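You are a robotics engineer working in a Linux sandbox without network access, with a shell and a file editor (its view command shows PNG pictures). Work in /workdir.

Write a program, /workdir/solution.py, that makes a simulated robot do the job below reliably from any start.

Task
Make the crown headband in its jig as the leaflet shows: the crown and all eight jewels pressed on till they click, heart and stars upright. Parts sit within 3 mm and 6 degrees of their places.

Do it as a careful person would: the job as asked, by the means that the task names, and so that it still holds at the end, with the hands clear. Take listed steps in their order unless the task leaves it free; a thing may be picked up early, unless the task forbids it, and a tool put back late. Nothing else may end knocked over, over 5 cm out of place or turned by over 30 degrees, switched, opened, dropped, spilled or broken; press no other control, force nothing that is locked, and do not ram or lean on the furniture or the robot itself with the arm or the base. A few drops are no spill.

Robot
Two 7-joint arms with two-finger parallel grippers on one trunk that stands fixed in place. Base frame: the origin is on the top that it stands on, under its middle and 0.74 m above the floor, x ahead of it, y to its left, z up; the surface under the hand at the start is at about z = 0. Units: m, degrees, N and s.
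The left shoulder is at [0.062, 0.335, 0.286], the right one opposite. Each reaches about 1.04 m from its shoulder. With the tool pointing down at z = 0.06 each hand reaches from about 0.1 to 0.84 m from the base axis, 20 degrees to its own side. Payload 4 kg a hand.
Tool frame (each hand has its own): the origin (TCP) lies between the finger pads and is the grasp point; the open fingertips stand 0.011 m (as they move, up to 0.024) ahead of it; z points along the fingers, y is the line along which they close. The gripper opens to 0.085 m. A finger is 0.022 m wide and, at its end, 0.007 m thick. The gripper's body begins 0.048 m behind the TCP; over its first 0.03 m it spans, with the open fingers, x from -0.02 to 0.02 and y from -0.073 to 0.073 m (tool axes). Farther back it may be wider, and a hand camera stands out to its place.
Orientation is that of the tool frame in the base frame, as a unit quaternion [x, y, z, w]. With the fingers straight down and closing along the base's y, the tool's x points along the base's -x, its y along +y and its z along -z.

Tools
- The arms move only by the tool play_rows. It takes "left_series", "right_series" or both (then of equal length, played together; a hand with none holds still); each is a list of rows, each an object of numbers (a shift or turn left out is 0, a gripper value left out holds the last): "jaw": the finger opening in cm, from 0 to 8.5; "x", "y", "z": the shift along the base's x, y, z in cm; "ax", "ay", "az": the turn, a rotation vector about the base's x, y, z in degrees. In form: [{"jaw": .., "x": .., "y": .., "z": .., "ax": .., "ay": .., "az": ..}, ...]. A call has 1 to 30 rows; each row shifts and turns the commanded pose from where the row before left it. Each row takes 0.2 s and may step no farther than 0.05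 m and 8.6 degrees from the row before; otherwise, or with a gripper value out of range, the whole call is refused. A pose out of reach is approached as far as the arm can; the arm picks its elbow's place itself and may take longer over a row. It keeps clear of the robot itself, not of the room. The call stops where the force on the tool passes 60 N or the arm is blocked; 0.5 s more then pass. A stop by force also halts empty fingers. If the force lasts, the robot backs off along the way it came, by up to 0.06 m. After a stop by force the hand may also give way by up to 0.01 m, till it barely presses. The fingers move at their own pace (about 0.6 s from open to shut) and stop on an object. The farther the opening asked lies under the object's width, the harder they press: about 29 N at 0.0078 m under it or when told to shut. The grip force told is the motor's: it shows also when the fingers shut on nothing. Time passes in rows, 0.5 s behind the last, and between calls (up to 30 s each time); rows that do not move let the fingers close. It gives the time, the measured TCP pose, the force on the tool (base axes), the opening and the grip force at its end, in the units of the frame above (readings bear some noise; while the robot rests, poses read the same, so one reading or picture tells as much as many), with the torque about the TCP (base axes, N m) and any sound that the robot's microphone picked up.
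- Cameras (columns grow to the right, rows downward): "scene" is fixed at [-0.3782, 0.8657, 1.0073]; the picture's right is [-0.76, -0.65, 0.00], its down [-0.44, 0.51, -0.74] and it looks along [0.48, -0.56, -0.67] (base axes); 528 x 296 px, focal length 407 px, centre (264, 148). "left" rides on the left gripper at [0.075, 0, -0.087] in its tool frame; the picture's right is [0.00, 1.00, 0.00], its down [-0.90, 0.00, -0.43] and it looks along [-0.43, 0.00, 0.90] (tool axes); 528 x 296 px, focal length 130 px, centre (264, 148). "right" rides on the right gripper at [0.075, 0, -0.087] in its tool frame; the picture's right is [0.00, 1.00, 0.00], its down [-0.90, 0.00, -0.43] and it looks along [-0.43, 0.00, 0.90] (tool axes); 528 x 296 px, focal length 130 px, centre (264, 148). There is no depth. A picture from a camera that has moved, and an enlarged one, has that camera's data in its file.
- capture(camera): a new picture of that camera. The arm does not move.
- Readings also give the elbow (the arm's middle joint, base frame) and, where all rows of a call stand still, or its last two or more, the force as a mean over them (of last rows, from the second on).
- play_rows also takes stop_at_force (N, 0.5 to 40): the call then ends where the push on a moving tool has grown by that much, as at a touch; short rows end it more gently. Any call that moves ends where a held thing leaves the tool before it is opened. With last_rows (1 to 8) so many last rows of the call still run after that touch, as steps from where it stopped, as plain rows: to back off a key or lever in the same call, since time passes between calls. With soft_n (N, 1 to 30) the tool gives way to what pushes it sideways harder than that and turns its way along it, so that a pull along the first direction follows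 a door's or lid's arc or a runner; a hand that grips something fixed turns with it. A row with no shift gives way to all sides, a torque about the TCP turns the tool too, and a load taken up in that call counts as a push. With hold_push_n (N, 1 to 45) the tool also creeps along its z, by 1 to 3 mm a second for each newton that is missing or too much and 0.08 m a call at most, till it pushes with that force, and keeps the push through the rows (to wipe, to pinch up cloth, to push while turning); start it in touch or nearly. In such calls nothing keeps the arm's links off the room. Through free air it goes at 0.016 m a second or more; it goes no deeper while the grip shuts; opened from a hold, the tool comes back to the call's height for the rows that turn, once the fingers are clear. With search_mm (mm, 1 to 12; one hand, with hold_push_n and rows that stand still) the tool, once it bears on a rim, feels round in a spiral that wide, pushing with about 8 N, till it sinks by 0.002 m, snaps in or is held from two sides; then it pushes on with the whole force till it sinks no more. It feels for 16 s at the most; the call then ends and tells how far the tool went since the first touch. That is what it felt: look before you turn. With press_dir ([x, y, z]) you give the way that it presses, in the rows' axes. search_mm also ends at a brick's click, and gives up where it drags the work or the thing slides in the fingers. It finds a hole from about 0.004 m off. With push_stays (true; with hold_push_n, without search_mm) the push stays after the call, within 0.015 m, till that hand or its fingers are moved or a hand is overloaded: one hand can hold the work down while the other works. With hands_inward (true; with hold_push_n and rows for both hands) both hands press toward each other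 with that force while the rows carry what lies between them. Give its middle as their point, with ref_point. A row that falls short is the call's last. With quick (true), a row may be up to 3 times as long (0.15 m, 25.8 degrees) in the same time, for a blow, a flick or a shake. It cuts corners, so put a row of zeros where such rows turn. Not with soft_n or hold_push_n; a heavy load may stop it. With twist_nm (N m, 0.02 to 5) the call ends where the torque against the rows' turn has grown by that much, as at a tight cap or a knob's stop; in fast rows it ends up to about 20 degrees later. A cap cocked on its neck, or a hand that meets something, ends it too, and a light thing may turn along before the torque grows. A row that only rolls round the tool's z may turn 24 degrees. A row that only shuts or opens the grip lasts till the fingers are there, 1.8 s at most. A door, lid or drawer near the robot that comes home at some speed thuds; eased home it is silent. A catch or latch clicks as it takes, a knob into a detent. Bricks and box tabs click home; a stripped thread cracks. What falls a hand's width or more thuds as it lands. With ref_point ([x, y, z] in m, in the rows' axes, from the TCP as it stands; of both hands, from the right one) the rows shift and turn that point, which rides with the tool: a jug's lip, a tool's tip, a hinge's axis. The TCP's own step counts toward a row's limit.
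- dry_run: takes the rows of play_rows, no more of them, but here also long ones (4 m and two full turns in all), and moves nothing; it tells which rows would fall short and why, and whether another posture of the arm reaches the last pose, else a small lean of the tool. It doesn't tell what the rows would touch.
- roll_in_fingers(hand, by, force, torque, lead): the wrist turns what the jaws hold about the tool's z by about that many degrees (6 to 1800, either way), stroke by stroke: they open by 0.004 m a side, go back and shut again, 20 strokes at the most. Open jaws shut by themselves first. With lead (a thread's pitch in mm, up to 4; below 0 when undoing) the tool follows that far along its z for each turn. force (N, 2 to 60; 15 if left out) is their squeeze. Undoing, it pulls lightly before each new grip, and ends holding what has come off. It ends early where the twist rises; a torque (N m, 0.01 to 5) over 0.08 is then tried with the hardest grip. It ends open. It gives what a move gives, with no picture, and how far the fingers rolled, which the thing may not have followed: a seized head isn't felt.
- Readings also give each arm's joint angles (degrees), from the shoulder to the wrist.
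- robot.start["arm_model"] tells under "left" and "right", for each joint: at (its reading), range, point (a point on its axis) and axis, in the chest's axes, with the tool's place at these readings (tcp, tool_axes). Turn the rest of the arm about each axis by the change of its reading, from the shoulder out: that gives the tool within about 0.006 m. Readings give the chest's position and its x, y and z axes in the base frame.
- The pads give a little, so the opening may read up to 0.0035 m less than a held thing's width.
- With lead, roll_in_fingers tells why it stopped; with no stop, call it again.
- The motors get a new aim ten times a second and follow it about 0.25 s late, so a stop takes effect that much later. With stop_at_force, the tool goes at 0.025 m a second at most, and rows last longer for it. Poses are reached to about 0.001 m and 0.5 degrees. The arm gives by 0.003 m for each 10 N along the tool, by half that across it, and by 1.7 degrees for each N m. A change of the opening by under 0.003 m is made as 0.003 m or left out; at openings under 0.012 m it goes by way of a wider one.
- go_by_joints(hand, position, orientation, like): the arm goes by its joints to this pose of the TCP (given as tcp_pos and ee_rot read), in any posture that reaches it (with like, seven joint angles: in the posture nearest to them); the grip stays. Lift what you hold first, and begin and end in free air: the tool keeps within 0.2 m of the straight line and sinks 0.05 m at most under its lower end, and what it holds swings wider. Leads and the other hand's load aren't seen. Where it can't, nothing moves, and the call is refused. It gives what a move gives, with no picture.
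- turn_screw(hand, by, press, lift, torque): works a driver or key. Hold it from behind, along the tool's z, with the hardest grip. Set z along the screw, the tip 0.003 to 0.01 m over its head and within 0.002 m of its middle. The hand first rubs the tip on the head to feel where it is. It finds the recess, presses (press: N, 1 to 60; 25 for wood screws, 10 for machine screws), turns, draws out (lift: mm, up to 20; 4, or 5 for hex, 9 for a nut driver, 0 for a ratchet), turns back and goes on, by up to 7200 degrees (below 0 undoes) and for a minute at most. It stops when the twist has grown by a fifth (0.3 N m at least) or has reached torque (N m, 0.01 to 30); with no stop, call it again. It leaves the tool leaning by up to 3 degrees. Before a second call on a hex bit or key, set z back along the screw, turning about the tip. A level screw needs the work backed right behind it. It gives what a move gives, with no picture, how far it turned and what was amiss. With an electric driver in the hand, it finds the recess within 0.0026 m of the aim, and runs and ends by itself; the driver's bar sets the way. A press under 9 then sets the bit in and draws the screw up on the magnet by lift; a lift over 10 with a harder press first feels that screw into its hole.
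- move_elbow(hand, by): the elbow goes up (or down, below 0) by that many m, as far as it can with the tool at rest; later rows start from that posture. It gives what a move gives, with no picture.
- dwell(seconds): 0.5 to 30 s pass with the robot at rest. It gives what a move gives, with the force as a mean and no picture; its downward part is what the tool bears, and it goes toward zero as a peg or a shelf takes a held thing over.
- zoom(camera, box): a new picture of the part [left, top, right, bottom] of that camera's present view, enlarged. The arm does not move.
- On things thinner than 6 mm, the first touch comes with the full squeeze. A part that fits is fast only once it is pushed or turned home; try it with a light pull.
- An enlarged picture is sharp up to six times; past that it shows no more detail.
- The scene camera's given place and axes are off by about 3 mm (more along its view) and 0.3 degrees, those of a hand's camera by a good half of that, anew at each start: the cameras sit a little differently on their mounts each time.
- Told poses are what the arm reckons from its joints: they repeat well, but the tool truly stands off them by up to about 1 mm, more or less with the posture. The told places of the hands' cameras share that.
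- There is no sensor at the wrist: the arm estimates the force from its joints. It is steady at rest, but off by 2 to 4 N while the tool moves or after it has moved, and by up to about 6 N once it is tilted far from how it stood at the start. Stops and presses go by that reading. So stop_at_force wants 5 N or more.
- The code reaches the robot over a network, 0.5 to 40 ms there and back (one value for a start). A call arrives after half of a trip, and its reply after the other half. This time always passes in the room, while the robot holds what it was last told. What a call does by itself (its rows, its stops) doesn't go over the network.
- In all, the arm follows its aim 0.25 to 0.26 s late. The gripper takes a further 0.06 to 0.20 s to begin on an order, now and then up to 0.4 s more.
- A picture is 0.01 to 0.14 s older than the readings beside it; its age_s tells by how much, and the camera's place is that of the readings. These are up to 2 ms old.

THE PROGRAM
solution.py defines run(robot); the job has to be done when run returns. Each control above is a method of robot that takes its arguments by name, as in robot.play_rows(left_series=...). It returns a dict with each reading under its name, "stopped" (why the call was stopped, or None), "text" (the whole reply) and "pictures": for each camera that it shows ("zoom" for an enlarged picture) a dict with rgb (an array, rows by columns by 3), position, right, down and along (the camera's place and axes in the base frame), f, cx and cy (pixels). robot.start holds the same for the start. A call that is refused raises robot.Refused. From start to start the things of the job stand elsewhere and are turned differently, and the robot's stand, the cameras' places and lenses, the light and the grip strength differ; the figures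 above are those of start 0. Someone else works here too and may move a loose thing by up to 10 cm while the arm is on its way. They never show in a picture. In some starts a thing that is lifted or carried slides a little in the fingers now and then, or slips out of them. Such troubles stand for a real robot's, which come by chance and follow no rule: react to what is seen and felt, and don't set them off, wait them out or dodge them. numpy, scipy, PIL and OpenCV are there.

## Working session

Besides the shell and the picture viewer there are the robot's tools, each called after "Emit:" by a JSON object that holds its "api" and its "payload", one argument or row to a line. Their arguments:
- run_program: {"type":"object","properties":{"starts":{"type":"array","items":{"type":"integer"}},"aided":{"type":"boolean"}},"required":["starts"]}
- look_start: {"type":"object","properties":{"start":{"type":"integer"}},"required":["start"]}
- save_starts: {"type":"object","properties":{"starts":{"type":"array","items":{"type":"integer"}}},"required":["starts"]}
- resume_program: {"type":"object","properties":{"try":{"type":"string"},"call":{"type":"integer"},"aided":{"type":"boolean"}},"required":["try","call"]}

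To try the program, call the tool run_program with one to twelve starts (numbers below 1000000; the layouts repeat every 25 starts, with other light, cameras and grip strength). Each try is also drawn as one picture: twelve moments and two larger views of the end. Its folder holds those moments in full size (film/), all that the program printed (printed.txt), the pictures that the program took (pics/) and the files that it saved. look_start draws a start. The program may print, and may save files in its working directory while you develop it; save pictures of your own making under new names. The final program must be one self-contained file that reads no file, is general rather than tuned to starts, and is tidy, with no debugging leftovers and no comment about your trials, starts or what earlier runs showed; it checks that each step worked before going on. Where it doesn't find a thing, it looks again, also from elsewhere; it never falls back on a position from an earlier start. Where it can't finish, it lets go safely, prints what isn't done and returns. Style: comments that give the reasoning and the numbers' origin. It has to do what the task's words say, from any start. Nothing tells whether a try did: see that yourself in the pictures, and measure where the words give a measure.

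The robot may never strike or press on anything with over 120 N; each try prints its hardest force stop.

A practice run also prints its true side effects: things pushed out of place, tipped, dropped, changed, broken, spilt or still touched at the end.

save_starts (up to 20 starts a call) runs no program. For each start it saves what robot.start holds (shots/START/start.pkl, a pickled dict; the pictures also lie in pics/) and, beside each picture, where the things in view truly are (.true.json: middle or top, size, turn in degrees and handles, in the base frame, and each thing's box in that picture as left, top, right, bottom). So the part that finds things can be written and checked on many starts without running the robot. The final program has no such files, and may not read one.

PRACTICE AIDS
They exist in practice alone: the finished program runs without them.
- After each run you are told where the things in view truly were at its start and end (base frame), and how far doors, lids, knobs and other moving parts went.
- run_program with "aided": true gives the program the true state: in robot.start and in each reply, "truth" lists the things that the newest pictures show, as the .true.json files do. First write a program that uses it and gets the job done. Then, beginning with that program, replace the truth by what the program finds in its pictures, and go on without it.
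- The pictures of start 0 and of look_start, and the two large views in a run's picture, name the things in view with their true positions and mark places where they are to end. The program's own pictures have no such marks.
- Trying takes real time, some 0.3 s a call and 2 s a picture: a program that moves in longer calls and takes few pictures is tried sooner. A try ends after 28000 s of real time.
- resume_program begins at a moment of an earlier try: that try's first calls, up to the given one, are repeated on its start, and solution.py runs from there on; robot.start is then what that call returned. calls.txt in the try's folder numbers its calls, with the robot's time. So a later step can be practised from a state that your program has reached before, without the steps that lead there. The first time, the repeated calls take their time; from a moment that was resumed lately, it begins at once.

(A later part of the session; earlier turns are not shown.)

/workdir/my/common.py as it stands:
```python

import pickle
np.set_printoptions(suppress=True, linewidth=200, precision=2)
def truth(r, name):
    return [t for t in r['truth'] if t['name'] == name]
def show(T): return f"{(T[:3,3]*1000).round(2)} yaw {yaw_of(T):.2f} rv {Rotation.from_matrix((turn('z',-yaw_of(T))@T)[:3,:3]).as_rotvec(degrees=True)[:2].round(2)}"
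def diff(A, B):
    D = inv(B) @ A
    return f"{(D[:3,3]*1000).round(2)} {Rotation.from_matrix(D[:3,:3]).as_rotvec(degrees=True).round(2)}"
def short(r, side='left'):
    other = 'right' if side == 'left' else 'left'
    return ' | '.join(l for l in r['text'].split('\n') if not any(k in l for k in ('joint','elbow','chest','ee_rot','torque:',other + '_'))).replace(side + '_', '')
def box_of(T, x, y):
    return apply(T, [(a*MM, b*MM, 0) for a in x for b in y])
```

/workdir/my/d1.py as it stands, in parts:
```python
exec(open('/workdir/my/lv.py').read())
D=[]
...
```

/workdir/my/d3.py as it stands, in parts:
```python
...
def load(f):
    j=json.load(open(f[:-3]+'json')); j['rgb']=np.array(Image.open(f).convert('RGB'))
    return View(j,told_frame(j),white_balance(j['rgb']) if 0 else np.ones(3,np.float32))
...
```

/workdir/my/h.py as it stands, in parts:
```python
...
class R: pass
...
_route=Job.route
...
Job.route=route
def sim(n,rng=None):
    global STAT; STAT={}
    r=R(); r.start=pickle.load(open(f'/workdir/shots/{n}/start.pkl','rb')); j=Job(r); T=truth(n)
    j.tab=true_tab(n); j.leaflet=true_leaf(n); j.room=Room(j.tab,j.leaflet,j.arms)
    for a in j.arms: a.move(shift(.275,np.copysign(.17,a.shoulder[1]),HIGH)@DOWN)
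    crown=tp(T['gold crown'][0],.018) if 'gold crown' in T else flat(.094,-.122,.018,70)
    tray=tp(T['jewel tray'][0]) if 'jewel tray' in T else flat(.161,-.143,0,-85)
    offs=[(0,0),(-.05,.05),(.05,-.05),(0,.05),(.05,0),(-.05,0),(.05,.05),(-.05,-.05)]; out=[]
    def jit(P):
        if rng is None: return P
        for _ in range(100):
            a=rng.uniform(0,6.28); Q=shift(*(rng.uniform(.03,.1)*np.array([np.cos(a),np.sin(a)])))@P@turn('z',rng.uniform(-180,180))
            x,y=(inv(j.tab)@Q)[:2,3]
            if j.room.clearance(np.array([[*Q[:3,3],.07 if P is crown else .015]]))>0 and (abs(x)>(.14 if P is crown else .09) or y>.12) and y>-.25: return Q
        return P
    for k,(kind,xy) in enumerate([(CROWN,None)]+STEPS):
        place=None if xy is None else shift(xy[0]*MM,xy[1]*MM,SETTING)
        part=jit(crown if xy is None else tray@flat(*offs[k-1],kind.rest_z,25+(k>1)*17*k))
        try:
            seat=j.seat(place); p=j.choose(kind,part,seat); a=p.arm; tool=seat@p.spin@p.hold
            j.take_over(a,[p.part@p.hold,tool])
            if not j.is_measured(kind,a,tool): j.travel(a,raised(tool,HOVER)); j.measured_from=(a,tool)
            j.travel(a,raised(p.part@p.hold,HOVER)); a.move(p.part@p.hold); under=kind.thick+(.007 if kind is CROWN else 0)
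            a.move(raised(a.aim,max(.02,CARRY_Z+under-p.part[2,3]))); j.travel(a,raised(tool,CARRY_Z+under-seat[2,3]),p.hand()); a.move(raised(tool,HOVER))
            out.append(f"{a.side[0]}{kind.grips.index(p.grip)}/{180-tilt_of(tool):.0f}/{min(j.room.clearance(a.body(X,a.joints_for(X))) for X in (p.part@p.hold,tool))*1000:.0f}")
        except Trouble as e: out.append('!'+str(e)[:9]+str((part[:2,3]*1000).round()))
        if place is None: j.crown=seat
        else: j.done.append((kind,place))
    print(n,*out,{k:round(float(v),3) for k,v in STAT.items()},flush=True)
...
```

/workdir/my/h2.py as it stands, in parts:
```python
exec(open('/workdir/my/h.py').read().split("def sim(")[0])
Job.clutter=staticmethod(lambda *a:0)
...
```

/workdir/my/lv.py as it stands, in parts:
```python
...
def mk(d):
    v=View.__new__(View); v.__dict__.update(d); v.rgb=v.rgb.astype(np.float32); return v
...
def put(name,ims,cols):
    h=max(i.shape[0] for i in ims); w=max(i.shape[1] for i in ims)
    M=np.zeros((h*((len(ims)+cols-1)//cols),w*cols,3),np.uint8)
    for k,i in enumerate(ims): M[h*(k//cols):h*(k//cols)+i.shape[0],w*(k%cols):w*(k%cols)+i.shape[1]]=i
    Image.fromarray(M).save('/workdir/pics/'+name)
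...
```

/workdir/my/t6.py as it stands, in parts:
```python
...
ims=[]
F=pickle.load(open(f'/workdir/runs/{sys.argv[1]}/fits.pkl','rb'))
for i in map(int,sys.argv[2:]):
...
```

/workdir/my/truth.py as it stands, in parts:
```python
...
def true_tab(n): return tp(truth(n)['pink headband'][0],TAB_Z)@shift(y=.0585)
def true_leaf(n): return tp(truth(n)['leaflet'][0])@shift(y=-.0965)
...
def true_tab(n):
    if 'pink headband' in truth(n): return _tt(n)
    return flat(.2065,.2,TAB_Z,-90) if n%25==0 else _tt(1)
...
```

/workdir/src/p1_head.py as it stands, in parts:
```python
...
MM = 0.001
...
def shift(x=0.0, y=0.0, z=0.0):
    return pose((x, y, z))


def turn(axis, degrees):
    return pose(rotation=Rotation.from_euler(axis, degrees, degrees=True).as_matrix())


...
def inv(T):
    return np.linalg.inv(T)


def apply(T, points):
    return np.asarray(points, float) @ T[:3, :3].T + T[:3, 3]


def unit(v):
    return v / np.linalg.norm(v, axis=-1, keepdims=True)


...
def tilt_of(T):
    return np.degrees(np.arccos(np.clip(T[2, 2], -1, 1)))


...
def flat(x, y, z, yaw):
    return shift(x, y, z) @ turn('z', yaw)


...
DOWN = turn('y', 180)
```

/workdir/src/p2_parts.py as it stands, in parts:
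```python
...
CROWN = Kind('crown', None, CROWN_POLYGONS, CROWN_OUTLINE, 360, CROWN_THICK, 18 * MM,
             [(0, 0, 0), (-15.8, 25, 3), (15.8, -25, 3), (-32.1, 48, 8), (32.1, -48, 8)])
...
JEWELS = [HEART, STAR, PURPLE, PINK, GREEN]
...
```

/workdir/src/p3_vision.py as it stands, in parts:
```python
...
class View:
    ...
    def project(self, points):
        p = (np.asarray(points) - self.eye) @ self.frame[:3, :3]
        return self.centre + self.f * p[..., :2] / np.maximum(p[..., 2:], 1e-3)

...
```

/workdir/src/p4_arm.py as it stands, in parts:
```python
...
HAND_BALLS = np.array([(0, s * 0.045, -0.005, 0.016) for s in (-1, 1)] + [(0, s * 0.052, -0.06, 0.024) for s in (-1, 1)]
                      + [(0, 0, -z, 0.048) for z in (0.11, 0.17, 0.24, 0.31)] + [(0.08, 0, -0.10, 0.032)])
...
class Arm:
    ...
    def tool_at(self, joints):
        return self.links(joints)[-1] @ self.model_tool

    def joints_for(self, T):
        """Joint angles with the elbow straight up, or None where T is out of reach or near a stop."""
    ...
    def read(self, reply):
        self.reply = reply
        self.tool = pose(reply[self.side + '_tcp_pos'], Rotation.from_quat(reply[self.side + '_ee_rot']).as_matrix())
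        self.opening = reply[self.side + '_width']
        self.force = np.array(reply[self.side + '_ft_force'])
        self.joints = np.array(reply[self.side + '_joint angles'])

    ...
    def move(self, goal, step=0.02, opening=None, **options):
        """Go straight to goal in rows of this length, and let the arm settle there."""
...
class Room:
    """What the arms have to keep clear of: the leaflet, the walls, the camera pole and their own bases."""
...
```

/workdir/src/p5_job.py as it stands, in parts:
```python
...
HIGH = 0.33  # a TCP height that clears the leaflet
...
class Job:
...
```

```bash
cd /workdir && cat > my/rl.py <<'EOF'
import sys,re
L=open(f'/workdir/runs/{sys.argv[1]}/log.txt').read().split('\n'); on=False; nsq=0
for l in L:
    if l.startswith('DROP'): on=True
    if on and not l.startswith(('      aim','    home','   fit#','   match','    PRESS')):
        if 'spread 0.042' in l and float(l.split()[1])<.3: nsq+=1; continue
        if nsq: print(f'   ({nsq} squares)'); nsq=0
        if 'spread 0.025' in l: continue
        print(l[:int(sys.argv[2]) if sys.argv[2:] else 200])
    if l.startswith('  placed'): on=False
EOF
python3 my/rl.py 026_start16 | head -70
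```

```text
DROP at [191.3  -2.4  87.8] yaw -67.5 tilt 25.1 [((0.146, -0.028, 0.008), 90)]
 TROUBLE place Trouble('the hand was stopped on its way') t=104.7
  let go
   (3 squares)
   solid#21 0.45 [140.2   1.4  12.3] tilt 180 spread 0.042
   solid#23 0.66 [144.9 -26.   12.3] tilt 90 spread 0.007
== red heart t=134.0 [144.9 -26.   12.3] yaw 70.0 tilt 90.0 FALLEN
  TRUTH before [((0.146, -0.028, 0.008), 90)]
  tipping left w 21.7 take [158.8 -29.3  30.4] yaw -20.0 tilt 30.0 down [ 167.4 -125.5   25.7] yaw 180.0 tilt 30.0
   solid#25 0.69 [147.  -27.2  12.3] tilt 90 spread 0.007
   !! tip_up 157.4 ['stopped in row 3 (left hand): the held thing left the tool; the commanded pose is now the measured one']
 TROUBLE tip_up Trouble('the fingers did not close on the fallen red heart') t=157.4
  TRUTH after [((0.141, -0.022, 0.009), 87), ((0.141, -0.021, 0.009), 88)]
  let go
   (1 squares)
   solid#27 0.30 [-86.4 -28.7  12.3] tilt 90 spread 0.042
   solid#28 0.44 [139.  -18.   12.3] tilt 90 spread 0.042
   solid#30 0.48 [140.  -18.9  12.3] tilt 90 spread 0.007
== red heart t=194.0 [140.  -18.9  12.3] yaw 90.0 tilt 90.0 FALLEN
  TRUTH before [((0.141, -0.02, 0.008), 90)]
  tipping right w 21.7 take [154.1 -17.2  30.4] yaw 180.0 tilt 30.0 down [ 167.1 -121.    25.7] yaw 30.0 tilt 30.0
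   solid#32 0.57 [139.2 -20.5  12.3] tilt 90 spread 0.007
 TROUBLE tip_up Trouble('the fingers did not close on the fallen red heart') t=223.9
  TRUTH after [((0.128, -0.018, 0.009), 88)]
  let go
   (3 squares)
   solid#36 0.42 [124.4 -18.1  12.3] tilt 90 spread 0.042
   solid#38 0.43 [140.7   2.1  12.3] tilt 180 spread 0.007
== red heart t=264.0 [140.7   2.1  12.3] yaw -138.0 tilt 0.0 FALLEN
  TRUTH before [((0.127, -0.018, 0.009), 88)]
  tipping left w 21.1 take [150.6   9.5  31.5] yaw 42.0 tilt 30.0 down [ 176.7 -117.9   17.3] yaw -165.0 tilt 58.0
   solid#40 0.31 [126.6 -18.1  12.3] tilt 90 spread 0.007
 TROUBLE tip_up Trouble('the fallen red heart was not made out') t=278.9
  TRUTH after [((0.127, -0.018, 0.009), 88)]
  let go
   (3 squares)
   solid#44 0.43 [140.    1.8  12.3] tilt 180 spread 0.042
   solid#46 0.38 [124.8 -17.8  12.3] tilt 90 spread 0.007
== red heart t=312.1 [124.8 -17.8  12.3] yaw 110.0 tilt 90.0 FALLEN
  TRUTH before [((0.127, -0.018, 0.009), 88)]
  tipping right w 21.7 take [137.5 -11.4  30.4] yaw 20.0 tilt 30.0 down [145.2  96.4  39.1] yaw 165.0 tilt 30.0
   solid#48 0.39 [136.6 -15.1  12.3] tilt 0 spread 0.007
 TROUBLE tip_up Trouble('the fallen red heart was not made out') t=325.6
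  TRUTH after [((0.127, -0.018, 0.009), 88)]
  let go
   (3 squares)
   solid#52 0.47 [124.1 -15.8  12.3] tilt 90 spread 0.042
   solid#54 0.42 [140.    1.7  12.3] tilt 180 spread 0.007
== red heart t=360.5 [140.    1.7  12.3] yaw -132.0 tilt 0.0 FALLEN
  TRUTH before [((0.127, -0.018, 0.009), 88)]
  tipping left w 21.6 take [140.1 -10.7  31.5] yaw -81.0 tilt 30.0 down [ 176.5 -117.2   17.3] yaw -165.0 tilt 58.0
   solid#56 0.37 [124.6 -16.1  12.3] tilt 90 spread 0.007
 TROUBLE tip_up Trouble('the fallen red heart was not made out') t=376.4
  TRUTH after [((0.127, -0.018, 0.009), 88)]
  let go
   (2 squares)
   solid#59 0.49 [123.9 -17.9  12.3] tilt 90 spread 0.042
   solid#61 0.48 [139.9   0.4  12.3] tilt 180 spread 0.007
== red heart t=406.5 [139.9   0.4  12.3] yaw -138.0 tilt 0.0 FALLEN
  TRUTH before [((0.127, -0.018, 0.009), 88)]
  tipping left w 21.6 take [152.3   0.3  31.5] yaw -9.0 tilt 30.0 down [ 177.4 -120.8   17.3] yaw -165.0 tilt 58.0
   solid#63 0.33 [140.1   5.7  12.3] tilt 180 spread 0.007
   !! tip_up 423.2 ["stopped in row 6 (left hand): the force on the tool changed by as much as was asked; the commanded pose now lies on the row's line, as far along as th"]
 TROUBLE tip_up Trouble('something is in the way of the hand at the fallen red heart') t=423.2
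  TRUTH after [((0.127, -0.018, 0.009), 88)]
  let go
   (3 squares)
   solid#67 0.49 [138.7   0.7  12.3] tilt 180 spread 0.042
   solid#69 0.42 [140.6   1.5  12.3] tilt 180 spread 0.007
== red heart t=452.8 [140.6   1.5  12.3] yaw -138.0 tilt 0.0 FALLEN
```

View /workdir/runs/026_start16/film.png

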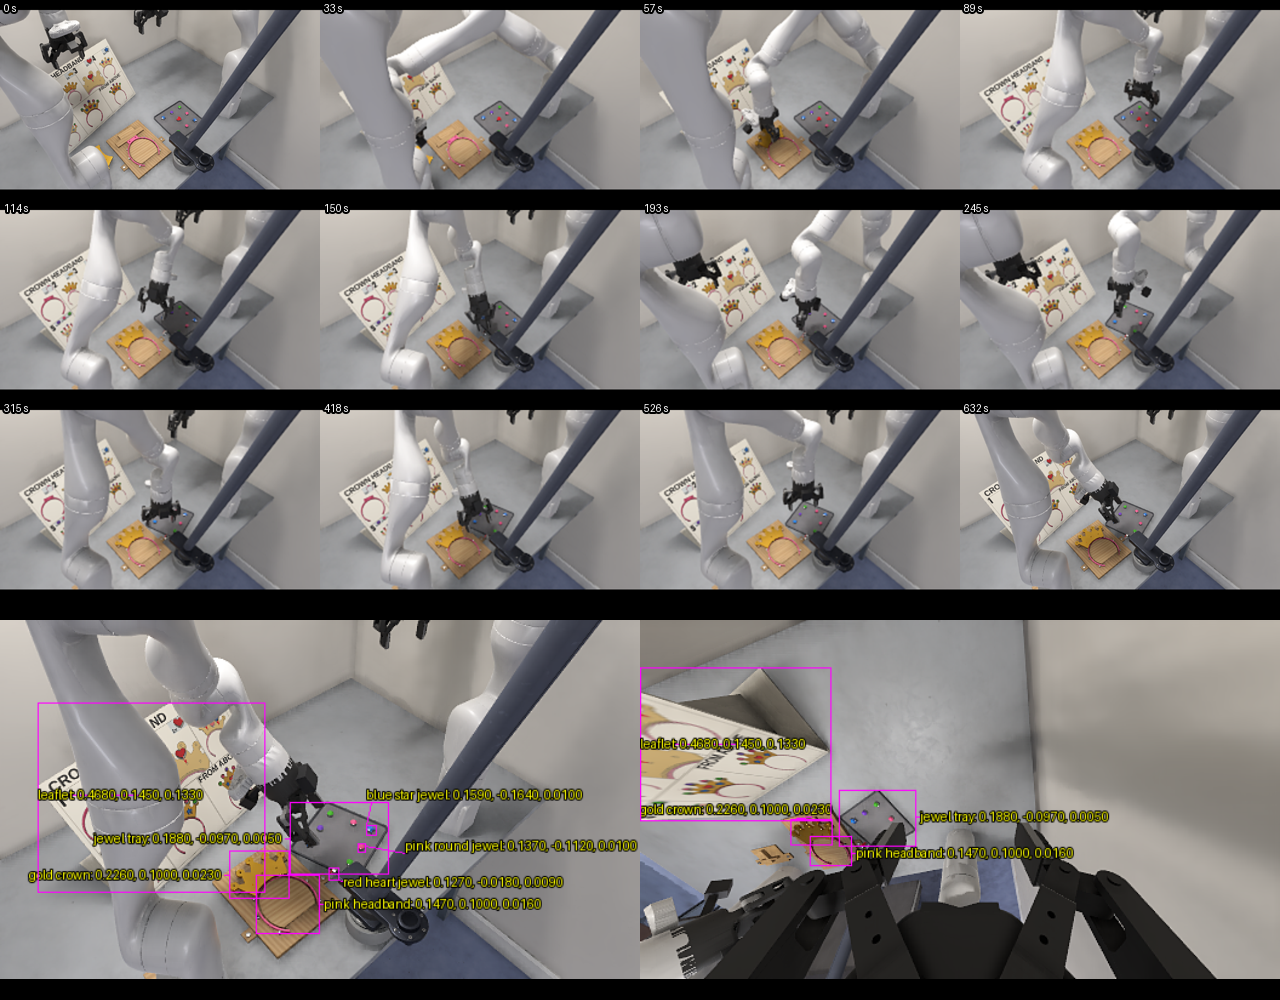

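```bash
cd /workdir && cat > my/d5.py <<'EOF'
exec(open('/workdir/my/lv.py').read())
K={k.name:k for k in JEWELS}
F=pickle.load(open(f'/workdir/runs/{sys.argv[1]}/fits.pkl','rb')); ims=[]
for i in map(int,sys.argv[2:]):
    who,name,vs,guess,spread,a,T,s=F[i]; v=mk(vs[-1]); im=v.rgb.clip(0,255).astype(np.uint8).copy()
    if who=='solid':
        so=K[name].solid; pts=so.points[np.max(np.dot(so.faces,unit(apply(inv(T),v.eye))),axis=0)>0.1][::2]
    else: pts=(K.get(name) or CROWN).outline.points[::2]
    for p in v.project(apply(T,pts)): cv2.circle(im,(int(round((p[0]-.5)*16)),int(round((p[1]-.5)*16))),8,(255,255,0),-1,cv2.LINE_AA,4)
    im=im[:,84:444].copy(); cv2.putText(im,f'{i} {s:.2f} t{tilt_of(T):.0f}',(3,15),0,.5,(255,255,0)); ims.append(im)
put('a.png',ims,3)
EOF
python3 my/d5.py 026_start16 23 25 30 32 38 40 46 48 63
```

```text
(no output)
```

View /workdir/pics/a.png

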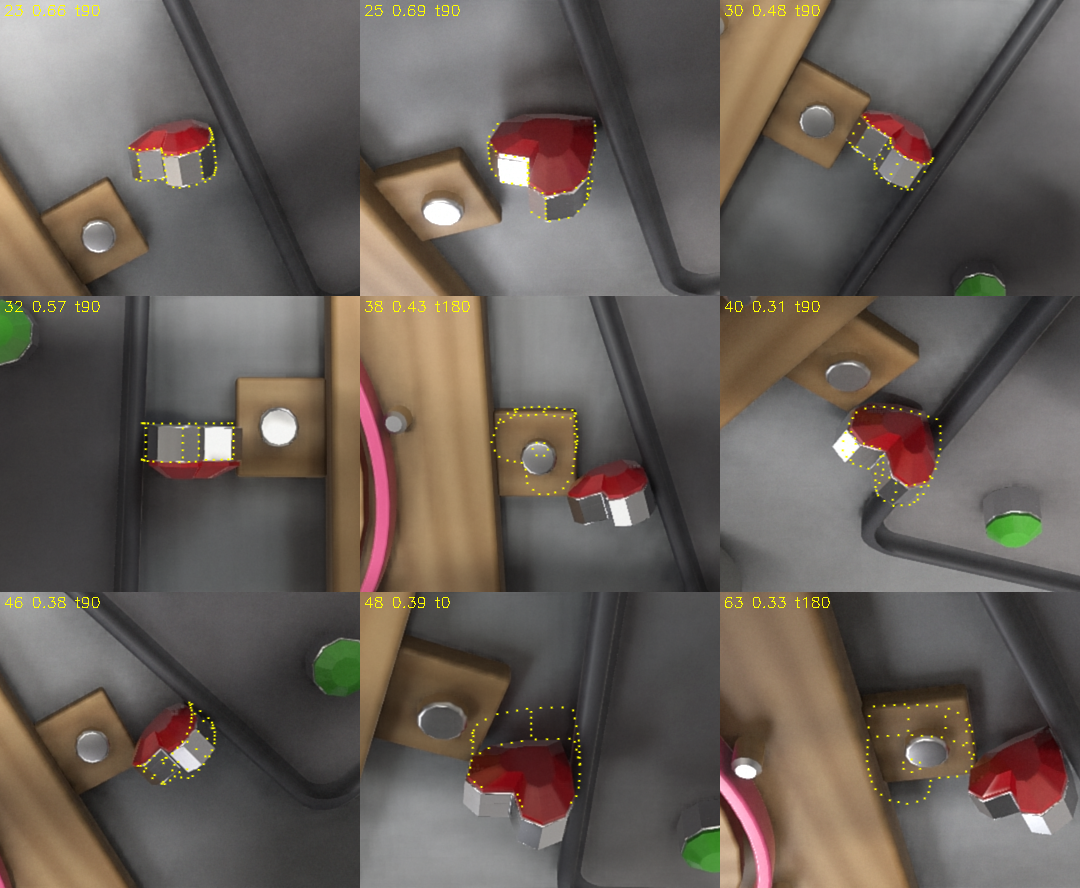

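```bash
cd /workdir && python3 my/rl.py 026_start1 150 | grep -v "^  let go" | cut -c1-150 | head -150
```

```text
DROP at [ 315.6 -388.6   86.4] yaw -57.9 tilt 31.0 [((0.352, -0.392, 0.006), 180), ((0.449, -0.435, 0.01), 0)]
 TROUBLE place Trouble('the hand was stopped on its way') t=163.0
   (4 squares)
   solid#37 0.60 [ 353.9 -392.1   12.3] tilt 180 spread 0.042
   solid#39 0.52 [ 354.5 -392.    12.3] tilt 180 spread 0.007
== blue star t=177.2 [ 354.5 -392.    12.3] yaw 48.0 tilt 0.0 FALLEN
  TRUTH before [((0.352, -0.392, 0.006), 180), ((0.449, -0.435, 0.01), 0)]
  tipping left w 20.4 take [ 342.8 -388.    31.6] yaw 156.0 tilt 30.0 down [ 420.1 -479.9   17. ] yaw -105.0 tilt 58.0
   solid#41 0.43 [ 350.6 -389.4   12.3] tilt 180 spread 0.007
  tipped part [ 353.9 -390.8    8.9] yaw -24.0 tilt 0.0 held 20.9 t=221.9
  TRUTH after [((0.413, -0.498, 0.014), 90), ((0.449, -0.435, 0.01), 0)]
   (3 squares)
   solid#45 0.52 [ 411.6 -496.7   12.3] tilt 90 spread 0.042
   solid#47 0.53 [ 411.8 -496.3   12.3] tilt 90 spread 0.007
== blue star t=236.5 [ 411.8 -496.3   12.3] yaw -10.0 tilt 90.0 FALLEN
  TRUTH before [((0.413, -0.498, 0.014), 90), ((0.449, -0.435, 0.01), 0)]
  tipping right w 21.5 take [ 408.5 -515.4   24.4] yaw 80.0 tilt 58.0 down [ 380.  -559.6   26.9] yaw 120.0 tilt 0.0
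   solid#49 0.64 [ 412.2 -496.8   12.3] tilt 90 spread 0.007
  tipped part [ 412.1 -497.    13. ] yaw -100.0 tilt 0.0 held 22.0 t=277.6
  TRUTH after [((0.381, -0.558, 0.01), 0), ((0.451, -0.435, 0.01), 0)]
   solid#50 0.55 [ 379.6 -558.6   12.3] tilt 0 spread 0.042
   solid#52 0.59 [ 379.8 -558.    12.3] tilt 0 spread 0.007
== blue star t=282.8 [ 379.8 -558.    12.3] yaw 30.0 tilt 0.0 
  plan right across 0 tool [ 382.1 -559.4   30.6] yaw -6.0 tilt 6.0 spin -144 gap [50, 74]
  plan right across 0 tool [ 381.8 -560.6   29.8] yaw -8.7 tilt 6.0 spin -144 gap [50, 74]
   felt 12.3 (seen 11.4) tool over goal 0.1
  picked w 20.9/20.3 grip 43.3
  placed t=318.1
DROP at [ 355.3 -335.2   82. ] yaw -60.1 tilt 24.9 [((0.27, -0.256, 0.033), 0), ((0.399, -0.371, 0.008), 90)]
 TROUBLE place Trouble('the hand was stopped on its way') t=344.1
   (21 squares)
   solid#96 0.48 [ 400.5 -373.3   12.3] tilt 90 spread 0.007
== blue star t=394.7 [ 400.5 -373.3   12.3] yaw 180.0 tilt 90.0 FALLEN
  TRUTH before [((0.27, -0.256, 0.033), 0), ((0.399, -0.371, 0.008), 90)]
  tipping left w 21.5 take [ 400.5 -358.8   30.2] yaw -90.0 tilt 30.0 down [ 243.8 -321.2   40.2] yaw 45.0 tilt 30.0
   solid#98 0.52 [ 399.3 -372.9   12.3] tilt 90 spread 0.007
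  tipped part [ 399.3 -372.8   10.4] yaw 90.0 tilt 0.0 held 22.4 t=438.1
  TRUTH after [((0.237, -0.328, 0.024), 0), ((0.27, -0.256, 0.033), 0)]
   solid#99 0.65 [ 233.  -326.9   12.3] tilt 0 spread 0.042
   solid#101 0.58 [ 231.2 -326.9   12.3] tilt 0 spread 0.007
== blue star t=450.9 [ 231.2 -326.9   12.3] yaw 30.0 tilt 0.0 
  plan left across 0 tool [ 230.2 -327.1   29.5] yaw -78.0 tilt 0.0 spin 144 gap [46, 68]
  plan left across 0 tool [ 236.  -325.    41.5] yaw -76.4 tilt 0.0 spin 144 gap [52, 68]
   felt 27.6 (seen 26.4) tool over goal 0.1
  picked w 20.9/20.3 grip 42.4
  placed t=527.9
DROP at [ 341.4 -274.6   88. ] yaw 16.4 tilt 24.9 [((0.305, -0.359, 0.018), 0)]
 TROUBLE place Trouble('the hand was stopped on its way') t=564.0
   solid#127 0.39 [ 295.  -369.6   12.3] tilt 90 spread 0.042
   solid#129 0.69 [ 303.5 -359.8   12.3] tilt 0 spread 0.007
== purple round jewel t=573.1 [ 303.5 -359.8   12.3] yaw 24.0 tilt 0.0 
  plan right across 0 tool [ 304.8 -359.6   30.3] yaw 6.0 tilt 3.0 spin -108 gap [67, 71]
  plan right across 0 tool [ 305.2 -359.7   37.2] yaw 5.3 tilt 3.1 spin 72 gap [69, 71]
   !! pick 580.0 ["stopped in row 7 (right hand): the force on the tool changed by as much as was asked; the commanded pose now lies on the row's line
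 TROUBLE pick Trouble('something is in the way of the hand at the purple round jewel') t=580.0
   (2 squares)
   solid#137 0.59 [ 303.1 -361.3   12.3] tilt 0 spread 0.042
   solid#139 0.66 [ 303.1 -359.7   12.3] tilt 0 spread 0.007
== purple round jewel t=592.4 [ 303.1 -359.7   12.3] yaw 24.0 tilt 0.0 
  plan right across 0 tool [ 304.2 -360.4   30.3] yaw -30.0 tilt 3.0 spin -144 gap [67, 71]
  plan right across 0 tool [ 304.9 -359.8   36.1] yaw -31.2 tilt 3.1 spin -144 gap [69, 71]
   !! pick 600.2 ["stopped in row 7 (right hand): the force on the tool changed by as much as was asked; the commanded pose now lies on the row's line
 TROUBLE pick Trouble('something is in the way of the hand at the purple round jewel') t=600.2
   (1 squares)
   solid#146 0.62 [ 302.8 -360.7   12.3] tilt 0 spread 0.042
   solid#148 0.69 [ 303.4 -358.8   12.3] tilt 0 spread 0.007
== purple round jewel t=611.4 [ 303.4 -358.8   12.3] yaw 24.0 tilt 0.0 
  plan right across 0 tool [ 304.4 -357.9   30.3] yaw 42.0 tilt 3.0 spin -72 gap [67, 72]
  plan right across 0 tool [ 305.2 -359.8   36.9] yaw 41.5 tilt 3.1 spin -72 gap [69, 72]
   !! pick 621.3 ["stopped in row 7 (right hand): the force on the tool changed by as much as was asked; the commanded pose now lies on the row's line
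 TROUBLE pick Trouble('something is in the way of the hand at the purple round jewel') t=621.3
   (2 squares)
   solid#156 0.62 [ 303.2 -362.2   12.3] tilt 0 spread 0.042
   solid#158 0.65 [ 303.7 -360.5   12.3] tilt 0 spread 0.007
== purple round jewel t=633.8 [ 303.7 -360.5   12.3] yaw 24.0 tilt 0.0 
  plan right across 0 tool [ 304.2 -361.6   30.3] yaw -66.0 tilt 3.0 spin 180 gap [67, 71]
  plan right across 0 tool [ 304.9 -359.3   35.5] yaw -66.5 tilt 3.1 spin 180 gap [69, 71]
   !! pick 645.0 ["stopped in row 7 (right hand): the force on the tool changed by as much as was asked; the commanded pose now lies on the row's line
 TROUBLE pick Trouble('something is in the way of the hand at the purple round jewel') t=645.0
   (2 squares)
   solid#166 0.67 [ 303.2 -360.4   12.3] tilt 0 spread 0.042
   solid#168 0.67 [ 304.3 -358.3   12.3] tilt 0 spread 0.007
== purple round jewel t=657.9 [ 304.3 -358.3   12.3] yaw 24.0 tilt 0.0 
  plan right across 0 tool [ 305.2 -357.4   30.3] yaw -138.0 tilt 3.0 spin 108 gap [67, 72]
  plan right across 0 tool [ 306.9 -358.3   36.6] yaw -138.9 tilt 2.9 spin 108 gap [69, 72]
   !! pick 668.8 ["stopped in row 7 (right hand): the force on the tool changed by as much as was asked; the commanded pose now lies on the row's line
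 TROUBLE pick Trouble('something is in the way of the hand at the purple round jewel') t=668.8
   (2 squares)
   solid#176 0.67 [ 304.6 -360.6   12.3] tilt 0 spread 0.042
   solid#178 0.67 [ 306.7 -358.9   12.3] tilt 0 spread 0.007
== purple round jewel t=681.4 [ 306.7 -358.9   12.3] yaw 24.0 tilt 0.0 
  plan right across 0 tool [ 307.2 -360.1   30.3] yaw 114.0 tilt 3.0 spin 180 gap [67, 71]
  plan right across 0 tool [ 305.9 -362.3   36. ] yaw 113.2 tilt 2.9 spin 0 gap [69, 71]
   !! pick 701.5 ["stopped in row 6 (right hand): the force on the tool changed by as much as was asked; the commanded pose now lies on the row's line
 TROUBLE pick Trouble('something is in the way of the hand at the purple round jewel') t=701.5
   (2 squares)
   solid#186 0.56 [ 305.2 -362.7   12.3] tilt 0 spread 0.042
   solid#188 0.70 [ 305.5 -361.5   12.3] tilt 0 spread 0.007
== purple round jewel t=714.3 [ 305.5 -361.5   12.3] yaw 24.0 tilt 0.0 
  plan right across 0 tool [ 306.  -359.1   30.7] yaw 78.0 tilt 6.0 spin -72 gap [67, 71]
  plan right across 0 tool [ 305.  -359.4   35.2] yaw 77.8 tilt 6.1 spin -72 gap [68, 71]
   !! pick 724.2 ["stopped in row 6 (right hand): the force on the tool changed by as much as was asked; the commanded pose now lies on the row's line
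 TROUBLE pick Trouble('something is in the way of the hand at the purple round jewel') t=724.2
   (2 squares)
   solid#196 0.59 [ 304.  -362.7   12.3] tilt 0 spread 0.042
   solid#198 0.64 [ 304.  -361.2   12.3] tilt 0 spread 0.007
== purple round jewel t=736.4 [ 304.  -361.2   12.3] yaw 24.0 tilt 0.0 
  plan right across 0 tool [ 304.5 -358.8   30.7] yaw -102.0 tilt 6.0 spin 108 gap [67, 71]
  plan right across 0 tool [ 305.9 -356.3   36.4] yaw -102.7 tilt 5.9 spin 108 gap [69, 71]
   !! pick 752.5 ["stopped in row 7 (right hand): the force on the tool changed by as much as was asked; the commanded pose now lies on the row's line
 TROUBLE pick Trouble('something is in the way of the hand at the purple round jewel') t=752.5
   (2 squares)
   solid#206 0.79 [ 303.4 -359.7   12.3] tilt 0 spread 0.042
   solid#208 0.69 [ 306.1 -358.3   12.3] tilt 0 spread 0.007
== purple round jewel t=764.8 [ 306.1 -358.3   12.3] yaw 24.0 tilt 0.0 
  plan left across 0 tool [ 302.8 -356.4   31.1] yaw 150.0 tilt 9.0 spin 0 gap [74, 48]
  plan left across 0 tool [ 303.3 -358.5   37.2] yaw 149.6 tilt 9.0 spin 0 gap [74, 48]
 TROUBLE pick Trouble('something is in the way of the hand at the purple round jewel') t=791.2
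   (2 squares)
   solid#217 0.61 [ 302.8 -361.1   12.3] tilt 0 spread 0.042
   solid#219 0.70 [ 303.6 -358.8   12.3] tilt 0 spread 0.007
== purple round jewel t=813.9 [ 303.6 -358.8   12.3] yaw 24.0 tilt 0.0 
  plan right across 0 tool [ 304.8 -358.7   30.3] yaw 6.0 tilt 3.0 spin -108 gap [67, 71]
  plan right across 0 tool [ 305.2 -359.8   36.9] yaw 5.1 tilt 3.1 spin -108 gap [69, 71]
   felt 26.8 (seen 20.1) tool over goal 0.1
 TROUBLE pick Trouble('the fingers did not close squarely on the purple round jewel') t=834.4
   solid#228 0.72 [ 303.8 -362.9   12.3] tilt 0 spread 0.042
   solid#230 0.64 [ 303.3 -362.9   12.3] tilt 0 spread 0.007
== purple round jewel t=846.0 [ 303.3 -362.9   12.3] yaw 24.0 tilt 0.0 
  plan right across 0 tool [ 304.4 -363.6   30.3] yaw -30.0 tilt 3.0 spin -144 gap [67, 71]
  plan right across 0 tool [ 305.1 -362.9   36.1] yaw -31.8 tilt 3.1 spin -144 gap [68, 71]
   felt 24.1 (seen 19.4) tool over goal -0.5
  picked w 14.8/14.6 grip 42.2
  placed t=870.5
DROP at [ 348.4 -464.6   84.8] yaw -35.0 tilt 25.1 [((0.332, -0.454, 0.011), 90), ((0.429, -0.545, 0.01), 0)]
 TROUBLE place Trouble('the hand was stopped on its way') t=893.5
   solid#250 0.34 [ 241.8 -369.    12.3] tilt 141 spread 0.042
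   solid#252 0.21 [ 243.5 -374.1   12.3] tilt 141 spread 0.007
   solid#253 0.72 [ 330.9 -452.2   12.3] tilt 90 spread 0.042
   solid#255 0.68 [ 331.3 -452.4   12.3] tilt 90 spread 0.007
== pink round jewel t=909.0 [ 331.3 -452.4   12.3] yaw 30.0 tilt 90.0 FALLEN
  TRUTH before [((0.332, -0.454, 0.011), 90), ((0.429, -0.545, 0.01), 0)]
  tipping right w 15.4 take [ 337.  -462.4   32.2] yaw -60.0 tilt 30.0 down [ 460.3 -495.3   24.1] yaw 75.0 tilt 30.0
   solid#257 0.70 [ 331.6 -453.7   12.3] tilt 90 spread 0.007
 TROUBLE tip_up Trouble('the fingers did not close on the fallen pink round jewel') t=922.5
  TRUTH after [((0.323, -0.446, 0.011), 90), ((0.429, -0.545, 0.01), 0)]
   solid#258 0.31 [ 311.2 -404.    12.3] tilt 141 spread 0.042
   solid#260 0.38 [ 307.6 -397.2   12.3] tilt 141 spread 0.007
== pink round jewel t=932.6 [ 307.6 -397.2   12.3] yaw -124.2 tilt 39.0 FALLEN
  TRUTH before [((0.323, -0.446, 0.011), 90), ((0.429, -0.545, 0.01), 0)]
```

```bash
cd /workdir && python3 my/rl.py 026_start1 130 | grep -v "^  let go" | sed -n '151,290p' | grep -v "spread 0.042\|squares\|TRUTH before"; python3 my/d5.py 026_start1 129 139 255 257 260 252
```

```text
  tipping left w 15.4 take [ 295.1 -392.6   31.1] yaw 160.0 tilt 30.0 down [ 372.  -493.9   18.1] yaw -105.0 tilt 58.0
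 TROUBLE tip_up Refused('it found no way there; nothing moved') t=803.3
  TRUTH after [((0.323, -0.446, 0.011), 90), ((0.429, -0.545, 0.01), 0)]
   solid#263 0.60 [ 323.4 -444.7   12.3] tilt 90 spread 0.007
== pink round jewel t=946.6 [ 323.4 -444.7   12.3] yaw 10.0 tilt 90.0 FALLEN
  tipping right w 15.4 take [ 325.3 -455.3   33.2] yaw -80.0 tilt 15.0 down [ 451.  -487.5   24. ] yaw 15.0 tilt 45.0
   solid#265 0.63 [ 323.2 -445.8   12.3] tilt 90 spread 0.007
 TROUBLE tip_up Refused('it found no way there; nothing moved') t=965.3
  TRUTH after [((0.324, -0.447, 0.137), 91), ((0.443, -0.533, 0.01), 0)]
   solid#268 0.66 [ 321.6 -443.7   12.3] tilt 90 spread 0.007
== pink round jewel t=982.7 [ 321.6 -443.7   12.3] yaw 10.0 tilt 90.0 FALLEN
  tipping right w 15.4 take [ 323.5 -454.3   33.2] yaw 100.0 tilt 15.0 down [ 241.6 -333.3   41.1] yaw -60.0 tilt 30.0
   solid#270 0.51 [ 322.6 -446.8   12.3] tilt 90 spread 0.007
  tipped part [ 322.4 -445.6   17.6] yaw -80.0 tilt 0.0 held 14.8 t=1032.0
  TRUTH after [((0.242, -0.332, 0.024), 0), ((0.443, -0.533, 0.01), 0)]
   solid#274 0.42 [ 236.8 -332.5   12.3] tilt 0 spread 0.007
== pink round jewel t=1039.6 [ 236.8 -332.5   12.3] yaw 18.0 tilt 0.0 
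  plan left across 0 tool [ 236.8 -332.5   29.7] yaw -72.0 tilt 0.0 spin 144 gap [55, 51]
  plan left across 0 tool [ 241.8 -329.9   40.5] yaw -77.0 tilt 0.1 spin 144 gap [58, 51]
   felt 27.5 (seen 25.2) tool over goal 0.1
  picked w 14.8/14.6 grip 42.4
  placed t=1081.6
DROP at [ 441.5 -531.2   88.8] yaw -7.0 tilt 25.3 [((0.268, -0.54, 0.007), 90), ((0.294, -0.226, 0.033), 0)]
 TROUBLE place Trouble('the hand was stopped on its way') t=1122.8
   solid#315 0.53 [ 268.  -541.3   12.3] tilt 90 spread 0.007
== pink round jewel t=1157.7 [ 268.  -541.3   12.3] yaw 120.0 tilt 90.0 FALLEN
  tipping right w 15.4 take [ 277.3 -535.9   33.2] yaw 30.0 tilt 15.0 down [ 451.  -487.5   24. ] yaw 15.0 tilt 45.0
   solid#317 0.66 [ 269.7 -539.4   12.3] tilt 90 spread 0.007
 TROUBLE tip_up Refused('it found no way there; nothing moved') t=1175.4
  TRUTH after [((0.268, -0.539, 0.102), 89), ((0.294, -0.226, 0.033), 0)]
   solid#320 0.56 [ 269.  -542.3   12.3] tilt 90 spread 0.007
== pink round jewel t=1193.0 [ 269.  -542.3   12.3] yaw 120.0 tilt 90.0 FALLEN
  tipping right w 15.4 take [ 278.3 -536.9   33.2] yaw -150.0 tilt 15.0 down [ 243.1 -332.1   41.1] yaw -45.0 tilt 30.0
   solid#322 0.49 [ 266.8 -542.7   12.3] tilt 90 spread 0.007
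  tipped part [ 267.7 -542.2    7.5] yaw 30.0 tilt 0.0 held 15.6 t=1239.5
  TRUTH after [((0.24, -0.33, 0.024), 0), ((0.294, -0.226, 0.033), 0)]
   solid#325 0.42 [ 235.5 -330.2   12.3] tilt 0 spread 0.007
== pink round jewel t=1246.2 [ 235.5 -330.2   12.3] yaw 30.0 tilt 0.0 
  plan left across 0 tool [ 235.5 -330.2   29.7] yaw -60.0 tilt 0.0 spin 144 gap [59, 65]
  plan left across 0 tool [ 239.4 -326.7   38.5] yaw -58.2 tilt 0.1 spin -36 gap [63, 64]
   felt 27.3 (seen 26.5) tool over goal -0.7
  picked w 14.8/14.6 grip 43.0
  placed t=1307.8
DROP at [ 316.9 -319.3   84.4] yaw 16.7 tilt 28.1 [((0.338, -0.456, 0.01), 0), ((0.49, -0.518, 0.01), 0)]
 TROUBLE place Trouble('the hand was stopped on its way') t=1344.7
   solid#351 0.30 [ 122.9 -196.2   12.3] tilt 141 spread 0.007
   solid#356 0.37 [ 303.6 -400.    12.3] tilt 141 spread 0.007
== green round jewel t=1373.3 [ 303.6 -400.    12.3] yaw -124.2 tilt 39.0 FALLEN
  tipping right w 15.4 take [ 304.7 -400.4   35.8] yaw -20.0 tilt 15.0 down [ 244.9 -328.9   41.1] yaw -15.0 tilt 30.0
   solid#358 0.40 [ 305.6 -400.3   12.3] tilt 141 spread 0.007
   !! tip_up 1381.0 ["stopped in row 5 (right hand): the force on the tool changed by as much as was asked; the commanded pose now
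 TROUBLE tip_up Trouble('something is in the way of the hand at the fallen green round jewel') t=1381.0
  TRUTH after [((0.338, -0.456, 0.01), 0), ((0.49, -0.518, 0.01), 0)]
   solid#362 0.37 [ 307.9 -396.8   12.3] tilt 141 spread 0.007
== green round jewel t=1392.2 [ 307.9 -396.8   12.3] yaw -124.2 tilt 39.0 FALLEN
  tipping left w 15.4 take [ 295.4 -392.2   31.1] yaw 160.0 tilt 30.0 down [ 372.  -493.9   18.1] yaw -105.0 tilt 58.0
 TROUBLE tip_up Refused('it found no way there; nothing moved') t=1364.5
  TRUTH after [((0.338, -0.456, 0.01), 0), ((0.49, -0.518, 0.01), 0)]
   solid#367 0.36 [ 308.7 -402.7   12.3] tilt 141 spread 0.007
== green round jewel t=1408.3 [ 308.7 -402.7   12.3] yaw -64.2 tilt 39.0 FALLEN
  tipping right w 15.4 take [ 309.6 -402.    35.8] yaw -140.0 tilt 15.0 down [ 367.3 -494.8   20.5] yaw -90.0 tilt 58.0
   solid#369 0.36 [ 309.3 -400.1   12.3] tilt 141 spread 0.007
 TROUBLE tip_up Trouble('the fallen green round jewel was not made out') t=1418.0
  TRUTH after [((0.338, -0.456, 0.01), 0), ((0.49, -0.518, 0.01), 0)]
   solid#374 0.40 [ 303.  -394.3   12.3] tilt 141 spread 0.007
== green round jewel t=1430.5 [ 303.  -394.3   12.3] yaw 145.8 tilt 39.0 FALLEN
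  tipping left w 15.4 take [ 307.6 -381.8   31.1] yaw 70.0 tilt 30.0 down [ 372.  -493.9   18.1] yaw -105.0 tilt 58.0
   solid#376 0.30 [ 310.  -390.1   12.3] tilt 141 spread 0.007
 TROUBLE tip_up Trouble('the fallen green round jewel was not made out') t=1447.4
  TRUTH after [((0.338, -0.456, 0.01), 0), ((0.49, -0.518, 0.01), 0)]
   solid#382 0.36 [ 307.5 -396.7   12.3] tilt 141 spread 0.007
== green round jewel t=1469.6 [ 307.5 -396.7   12.3] yaw -124.2 tilt 39.0 FALLEN
  tipping left w 15.4 take [ 295.  -392.1   31.1] yaw 160.0 tilt 30.0 down [ 372.  -493.9   18.1] yaw -105.0 tilt 58.0
 TROUBLE tip_up Refused('it found no way there; nothing moved') t=1460.1
  TRUTH after [((0.338, -0.456, 0.01), 0), ((0.49, -0.518, 0.01), 0)]
   solid#386 0.39 [ 307.9 -396.9   12.3] tilt 141 spread 0.007
== green round jewel t=1485.0 [ 307.9 -396.9   12.3] yaw -124.2 tilt 39.0 FALLEN
  tipping left w 15.4 take [ 295.3 -392.3   31.1] yaw 160.0 tilt 30.0 down [ 372.  -493.9   18.1] yaw -105.0 tilt 58.0
 TROUBLE tip_up Refused('it found no way there; nothing moved') t=1477.1
  TRUTH after [((0.338, -0.456, 0.01), 0), ((0.49, -0.518, 0.01), 0)]
   solid#390 0.38 [ 307.3 -396.8   12.3] tilt 141 spread 0.007
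== green round jewel t=1500.3 [ 307.3 -396.8   12.3] yaw -114.2 tilt 39.0 FALLEN
  tipping right w 15.4 take [ 308.4 -397.    35.8] yaw -10.0 tilt 15.0 down [ 245.2 -327.1   41.1] yaw -0.0 tilt 30.0
   solid#392 0.36 [ 306.3 -399.5   12.3] tilt 141 spread 0.007
 TROUBLE tip_up Trouble('the fingers did not close on the fallen green round jewel') t=1514.9
  TRUTH after [((0.338, -0.456, 0.01), 0), ((0.49, -0.518, 0.01), 0)]
   solid#395 0.34 [ 311.8 -397.3   12.3] tilt 141 spread 0.007
   solid#399 0.66 [ 339.5 -456.7   12.3] tilt 0 spread 0.007
== green round jewel t=1534.8 [ 339.5 -456.7   12.3] yaw 0.0 tilt 0.0 
  plan right across 0 tool [ 340.7 -457.1   30.3] yaw -18.0 tilt 3.0 spin -108 gap [62, 75]
  plan right across 0 tool [ 338.  -456.9   28.6] yaw -20.7 tilt 3.1 spin 72 gap [62, 75]
   felt 16.8 (seen 11.5) tool over goal -0.6
  picked w 14.8/14.6 grip 42.5
  placed t=1653.0
DROP at [ 398.1 -371.3   85.1] yaw 18.3 tilt 25.0 [((0.259, -0.219, 0.033), 0), ((0.329, -0.417, 0.006), 180)]
 TROUBLE place Trouble('the hand was stopped on its way') t=1681.7
   solid#447 0.57 [ 330.5 -417.    12.3] tilt 180 spread 0.007
== green round jewel t=1709.3 [ 330.5 -417.    12.3] yaw 18.0 tilt 0.0 FALLEN
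  tipping left w 14.6 take [ 334.4 -405.3   31.7] yaw 72.0 tilt 30.0 down [ 372.2 -493.3   17.1] yaw -105.0 tilt 58.0
```

View /workdir/pics/a.png

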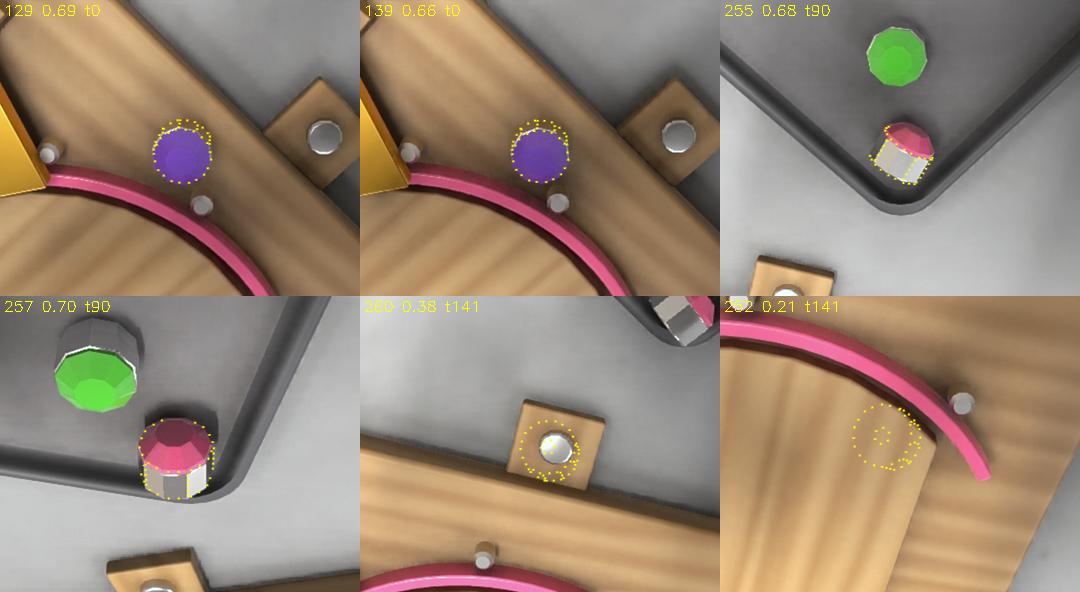

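```bash
cd /workdir && ls runs/026_start1 && grep -n -i "refus\|no way" runs/026_start*/calls.txt | head -30 | cut -c1-420; sed -n 1,12p runs/026_start1/calls.txt | cut -c1-300
```

```text
calls.txt
film
film.png
fits.pkl
log.txt
pics
printed.txt
solution.py
1 0.9 s play_rows
2 2.0 s play_rows
3 6.4 s play_rows
4 8.5 s play_rows
5 8.5 s zoom
6 8.8 s zoom
7 9.1 s capture
8 9.1 s capture
9 9.9 s zoom
10 9.9 s zoom
11 19.8 s go_by_joints
12 20.6 s play_rows
```

```bash
cd /workdir && cat > /tmp/q.py <<'EOF'
exec(open('/workdir/my/h.py').read().split("def sim(")[0])
STAT={}
n=1
r=R(); r.start=pickle.load(open(f'/workdir/shots/{n}/start.pkl','rb')); j=Job(r)
j.tab=true_tab(n); j.leaflet=true_leaf(n); j.room=Room(j.tab,j.leaflet,j.arms)
for a in j.arms: a.move(shift(.275,np.copysign(.17,a.shoulder[1]),HIGH)@DOWN)
def tool(p,yaw,lean): return flat(*np.array(p)*MM,yaw+180)@turn('y',lean)@DOWN
def rep(a,A,B):
    a.move(A); st=_route(j,a,B,HAND_BALLS); js=[a.joints_for(T) for T in st]
    for T,U,p,q in zip(st,st[1:],js,js[1:]):
        P=np.array([a.tool_at(x)[:3,3] for x in np.linspace(p,q,30)]); d=unit(U[:3,3]-T[:3,3]); r=P-T[:3,3]
        print(p,q,'z',T[2,3].round(3),U[2,3].round(3),'min',P[:,2].min().round(3),'dev',np.linalg.norm(r-np.outer(r@d,d),axis=1).max().round(3))
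a=j.arms[1]
for l in (15,-15):
  for A in (tool((325,-455,98),-80,l),tool((277,-536,98),30,l)):
    if a.joints_for(A) is not None: print(l); rep(a,A,tool((451,-487.5,79),15,45))
a=j.arms[0]; j.arms[1].move(shift(.062+.07,-.335-.26,HIGH)@turn('z',105)@DOWN)
a.move(shift(.33,.335,HIGH)@turn('z',180)@DOWN)
print('left'); rep(a,a.tool,tool((295,-392,81),160,-30))
EOF
python3 /tmp/q.py; python3 my/rl.py 026_start9 130 | grep -B4 -A3 "Refused" | head -30;  python3 my/rl.py 026_start23 130 | grep -B3 -A1 "Refused" | head -40; cat runs/026_start9/printed.txt
```

```text
15
[-10.43  14.08  -0.   136.82  31.82  27.39 -97.77] [-50.02  30.86  -0.   137.44  76.91 -41.15 -16.21] z 0.12 0.12 min 0.099 dev 0.031
15
[-59.04  17.11  -0.   131.62 -27.47  34.12 112.3 ] [-50.02  30.86  -0.   137.44  76.91 -41.15 -16.21] z 0.12 0.12 min 0.093 dev 0.137
-15
[-36.18  25.55  -0.   123.   -15.12  43.4  -31.72] [-35.47  29.33  -0.   119.18  10.21  13.8   -8.99] z 0.098 0.09 min 0.082 dev 0.019
[-35.47  29.33  -0.   119.18  10.21  13.8   -8.99] [-50.02  36.88  -0.   138.18  69.73 -43.1   -6.55] z 0.09 0.09 min 0.073 dev 0.025
-15
[-30.11  21.24  -0.   124.15  18.92  43.8   45.35] [-50.02  30.86  -0.   137.44  76.91 -41.15 -16.21] z 0.12 0.12 min 0.088 dev 0.102
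left
[ -1.04  -5.11   0.   107.08   0.    78.03   1.04] [ 82.36  65.15   0.    45.99  31.45  58.09 103.24] z 0.33 0.081 min 0.081 dev 0.211
== pink round jewel t=682.1 [ 413.7 -367.    12.3] yaw 6.0 tilt 0.0 FALLEN
  TRUTH before [((0.415, -0.367, 0.006), 180)]
  tipping right w 14.6 take [ 415.  -379.3   31.7] yaw -84.0 tilt 30.0 down [ 406.3 -558.1   17. ] yaw 75.0 tilt 58.0
   solid#145 0.46 [ 414.9 -373.9   12.3] tilt 141 spread 0.007
 TROUBLE tip_up Refused('it found no way there; nothing moved') t=706.5
  TRUTH after [((0.414, -0.368, 0.071), 180)]
  let go
   (2 squares)
  TRUTH before [((0.344, -0.474, 0.01), 180)]
  tipping left w 21.1 take [ 342.9 -461.9   31.5] yaw 96.0 tilt 30.0 down [ 332.8 -476.3   17.1] yaw -75.0 tilt 58.0
   solid#25 0.50 [ 344.9 -474.    12.3] tilt 180 spread 0.007
 TROUBLE tip_up Refused('it found no way there; nothing moved') t=183.2
  TRUTH after [((0.343, -0.474, 0.075), 179)]
--
  TRUTH before [((0.343, -0.474, 0.01), 180)]
  tipping left w 21.1 take [ 341.8 -462.4   31.5] yaw 96.0 tilt 30.0 down [ 332.8 -476.3   17.1] yaw -75.0 tilt 58.0
   solid#32 0.50 [ 344.3 -474.5   12.3] tilt 180 spread 0.007
 TROUBLE tip_up Refused('it found no way there; nothing moved') t=256.9
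  TRUTH after [((0.343, -0.474, 0.075), 179)]
--
  TRUTH before [((0.231, -0.185, 0.033), 0), ((0.342, -0.382, 0.006), 180)]
  tipping left w 14.6 take [ 344.1 -370.5   31.7] yaw 84.0 tilt 30.0 down [ 267.3 -506.4   17.1] yaw -75.0 tilt 58.0
   solid#214 0.47 [ 342.2 -377.4   12.3] tilt 180 spread 0.007
 TROUBLE tip_up Refused('it found no way there; nothing moved') t=1128.0
  TRUTH after [((0.231, -0.185, 0.033), 0), ((0.342, -0.382, 0.072), 178)]
Trouble: the hand was stopped on its way
Trouble: the hand was stopped on its way
Trouble: the hand was stopped on its way
Trouble: it found no way there; nothing moved
The crown and all eight jewels have clicked into their places.
```

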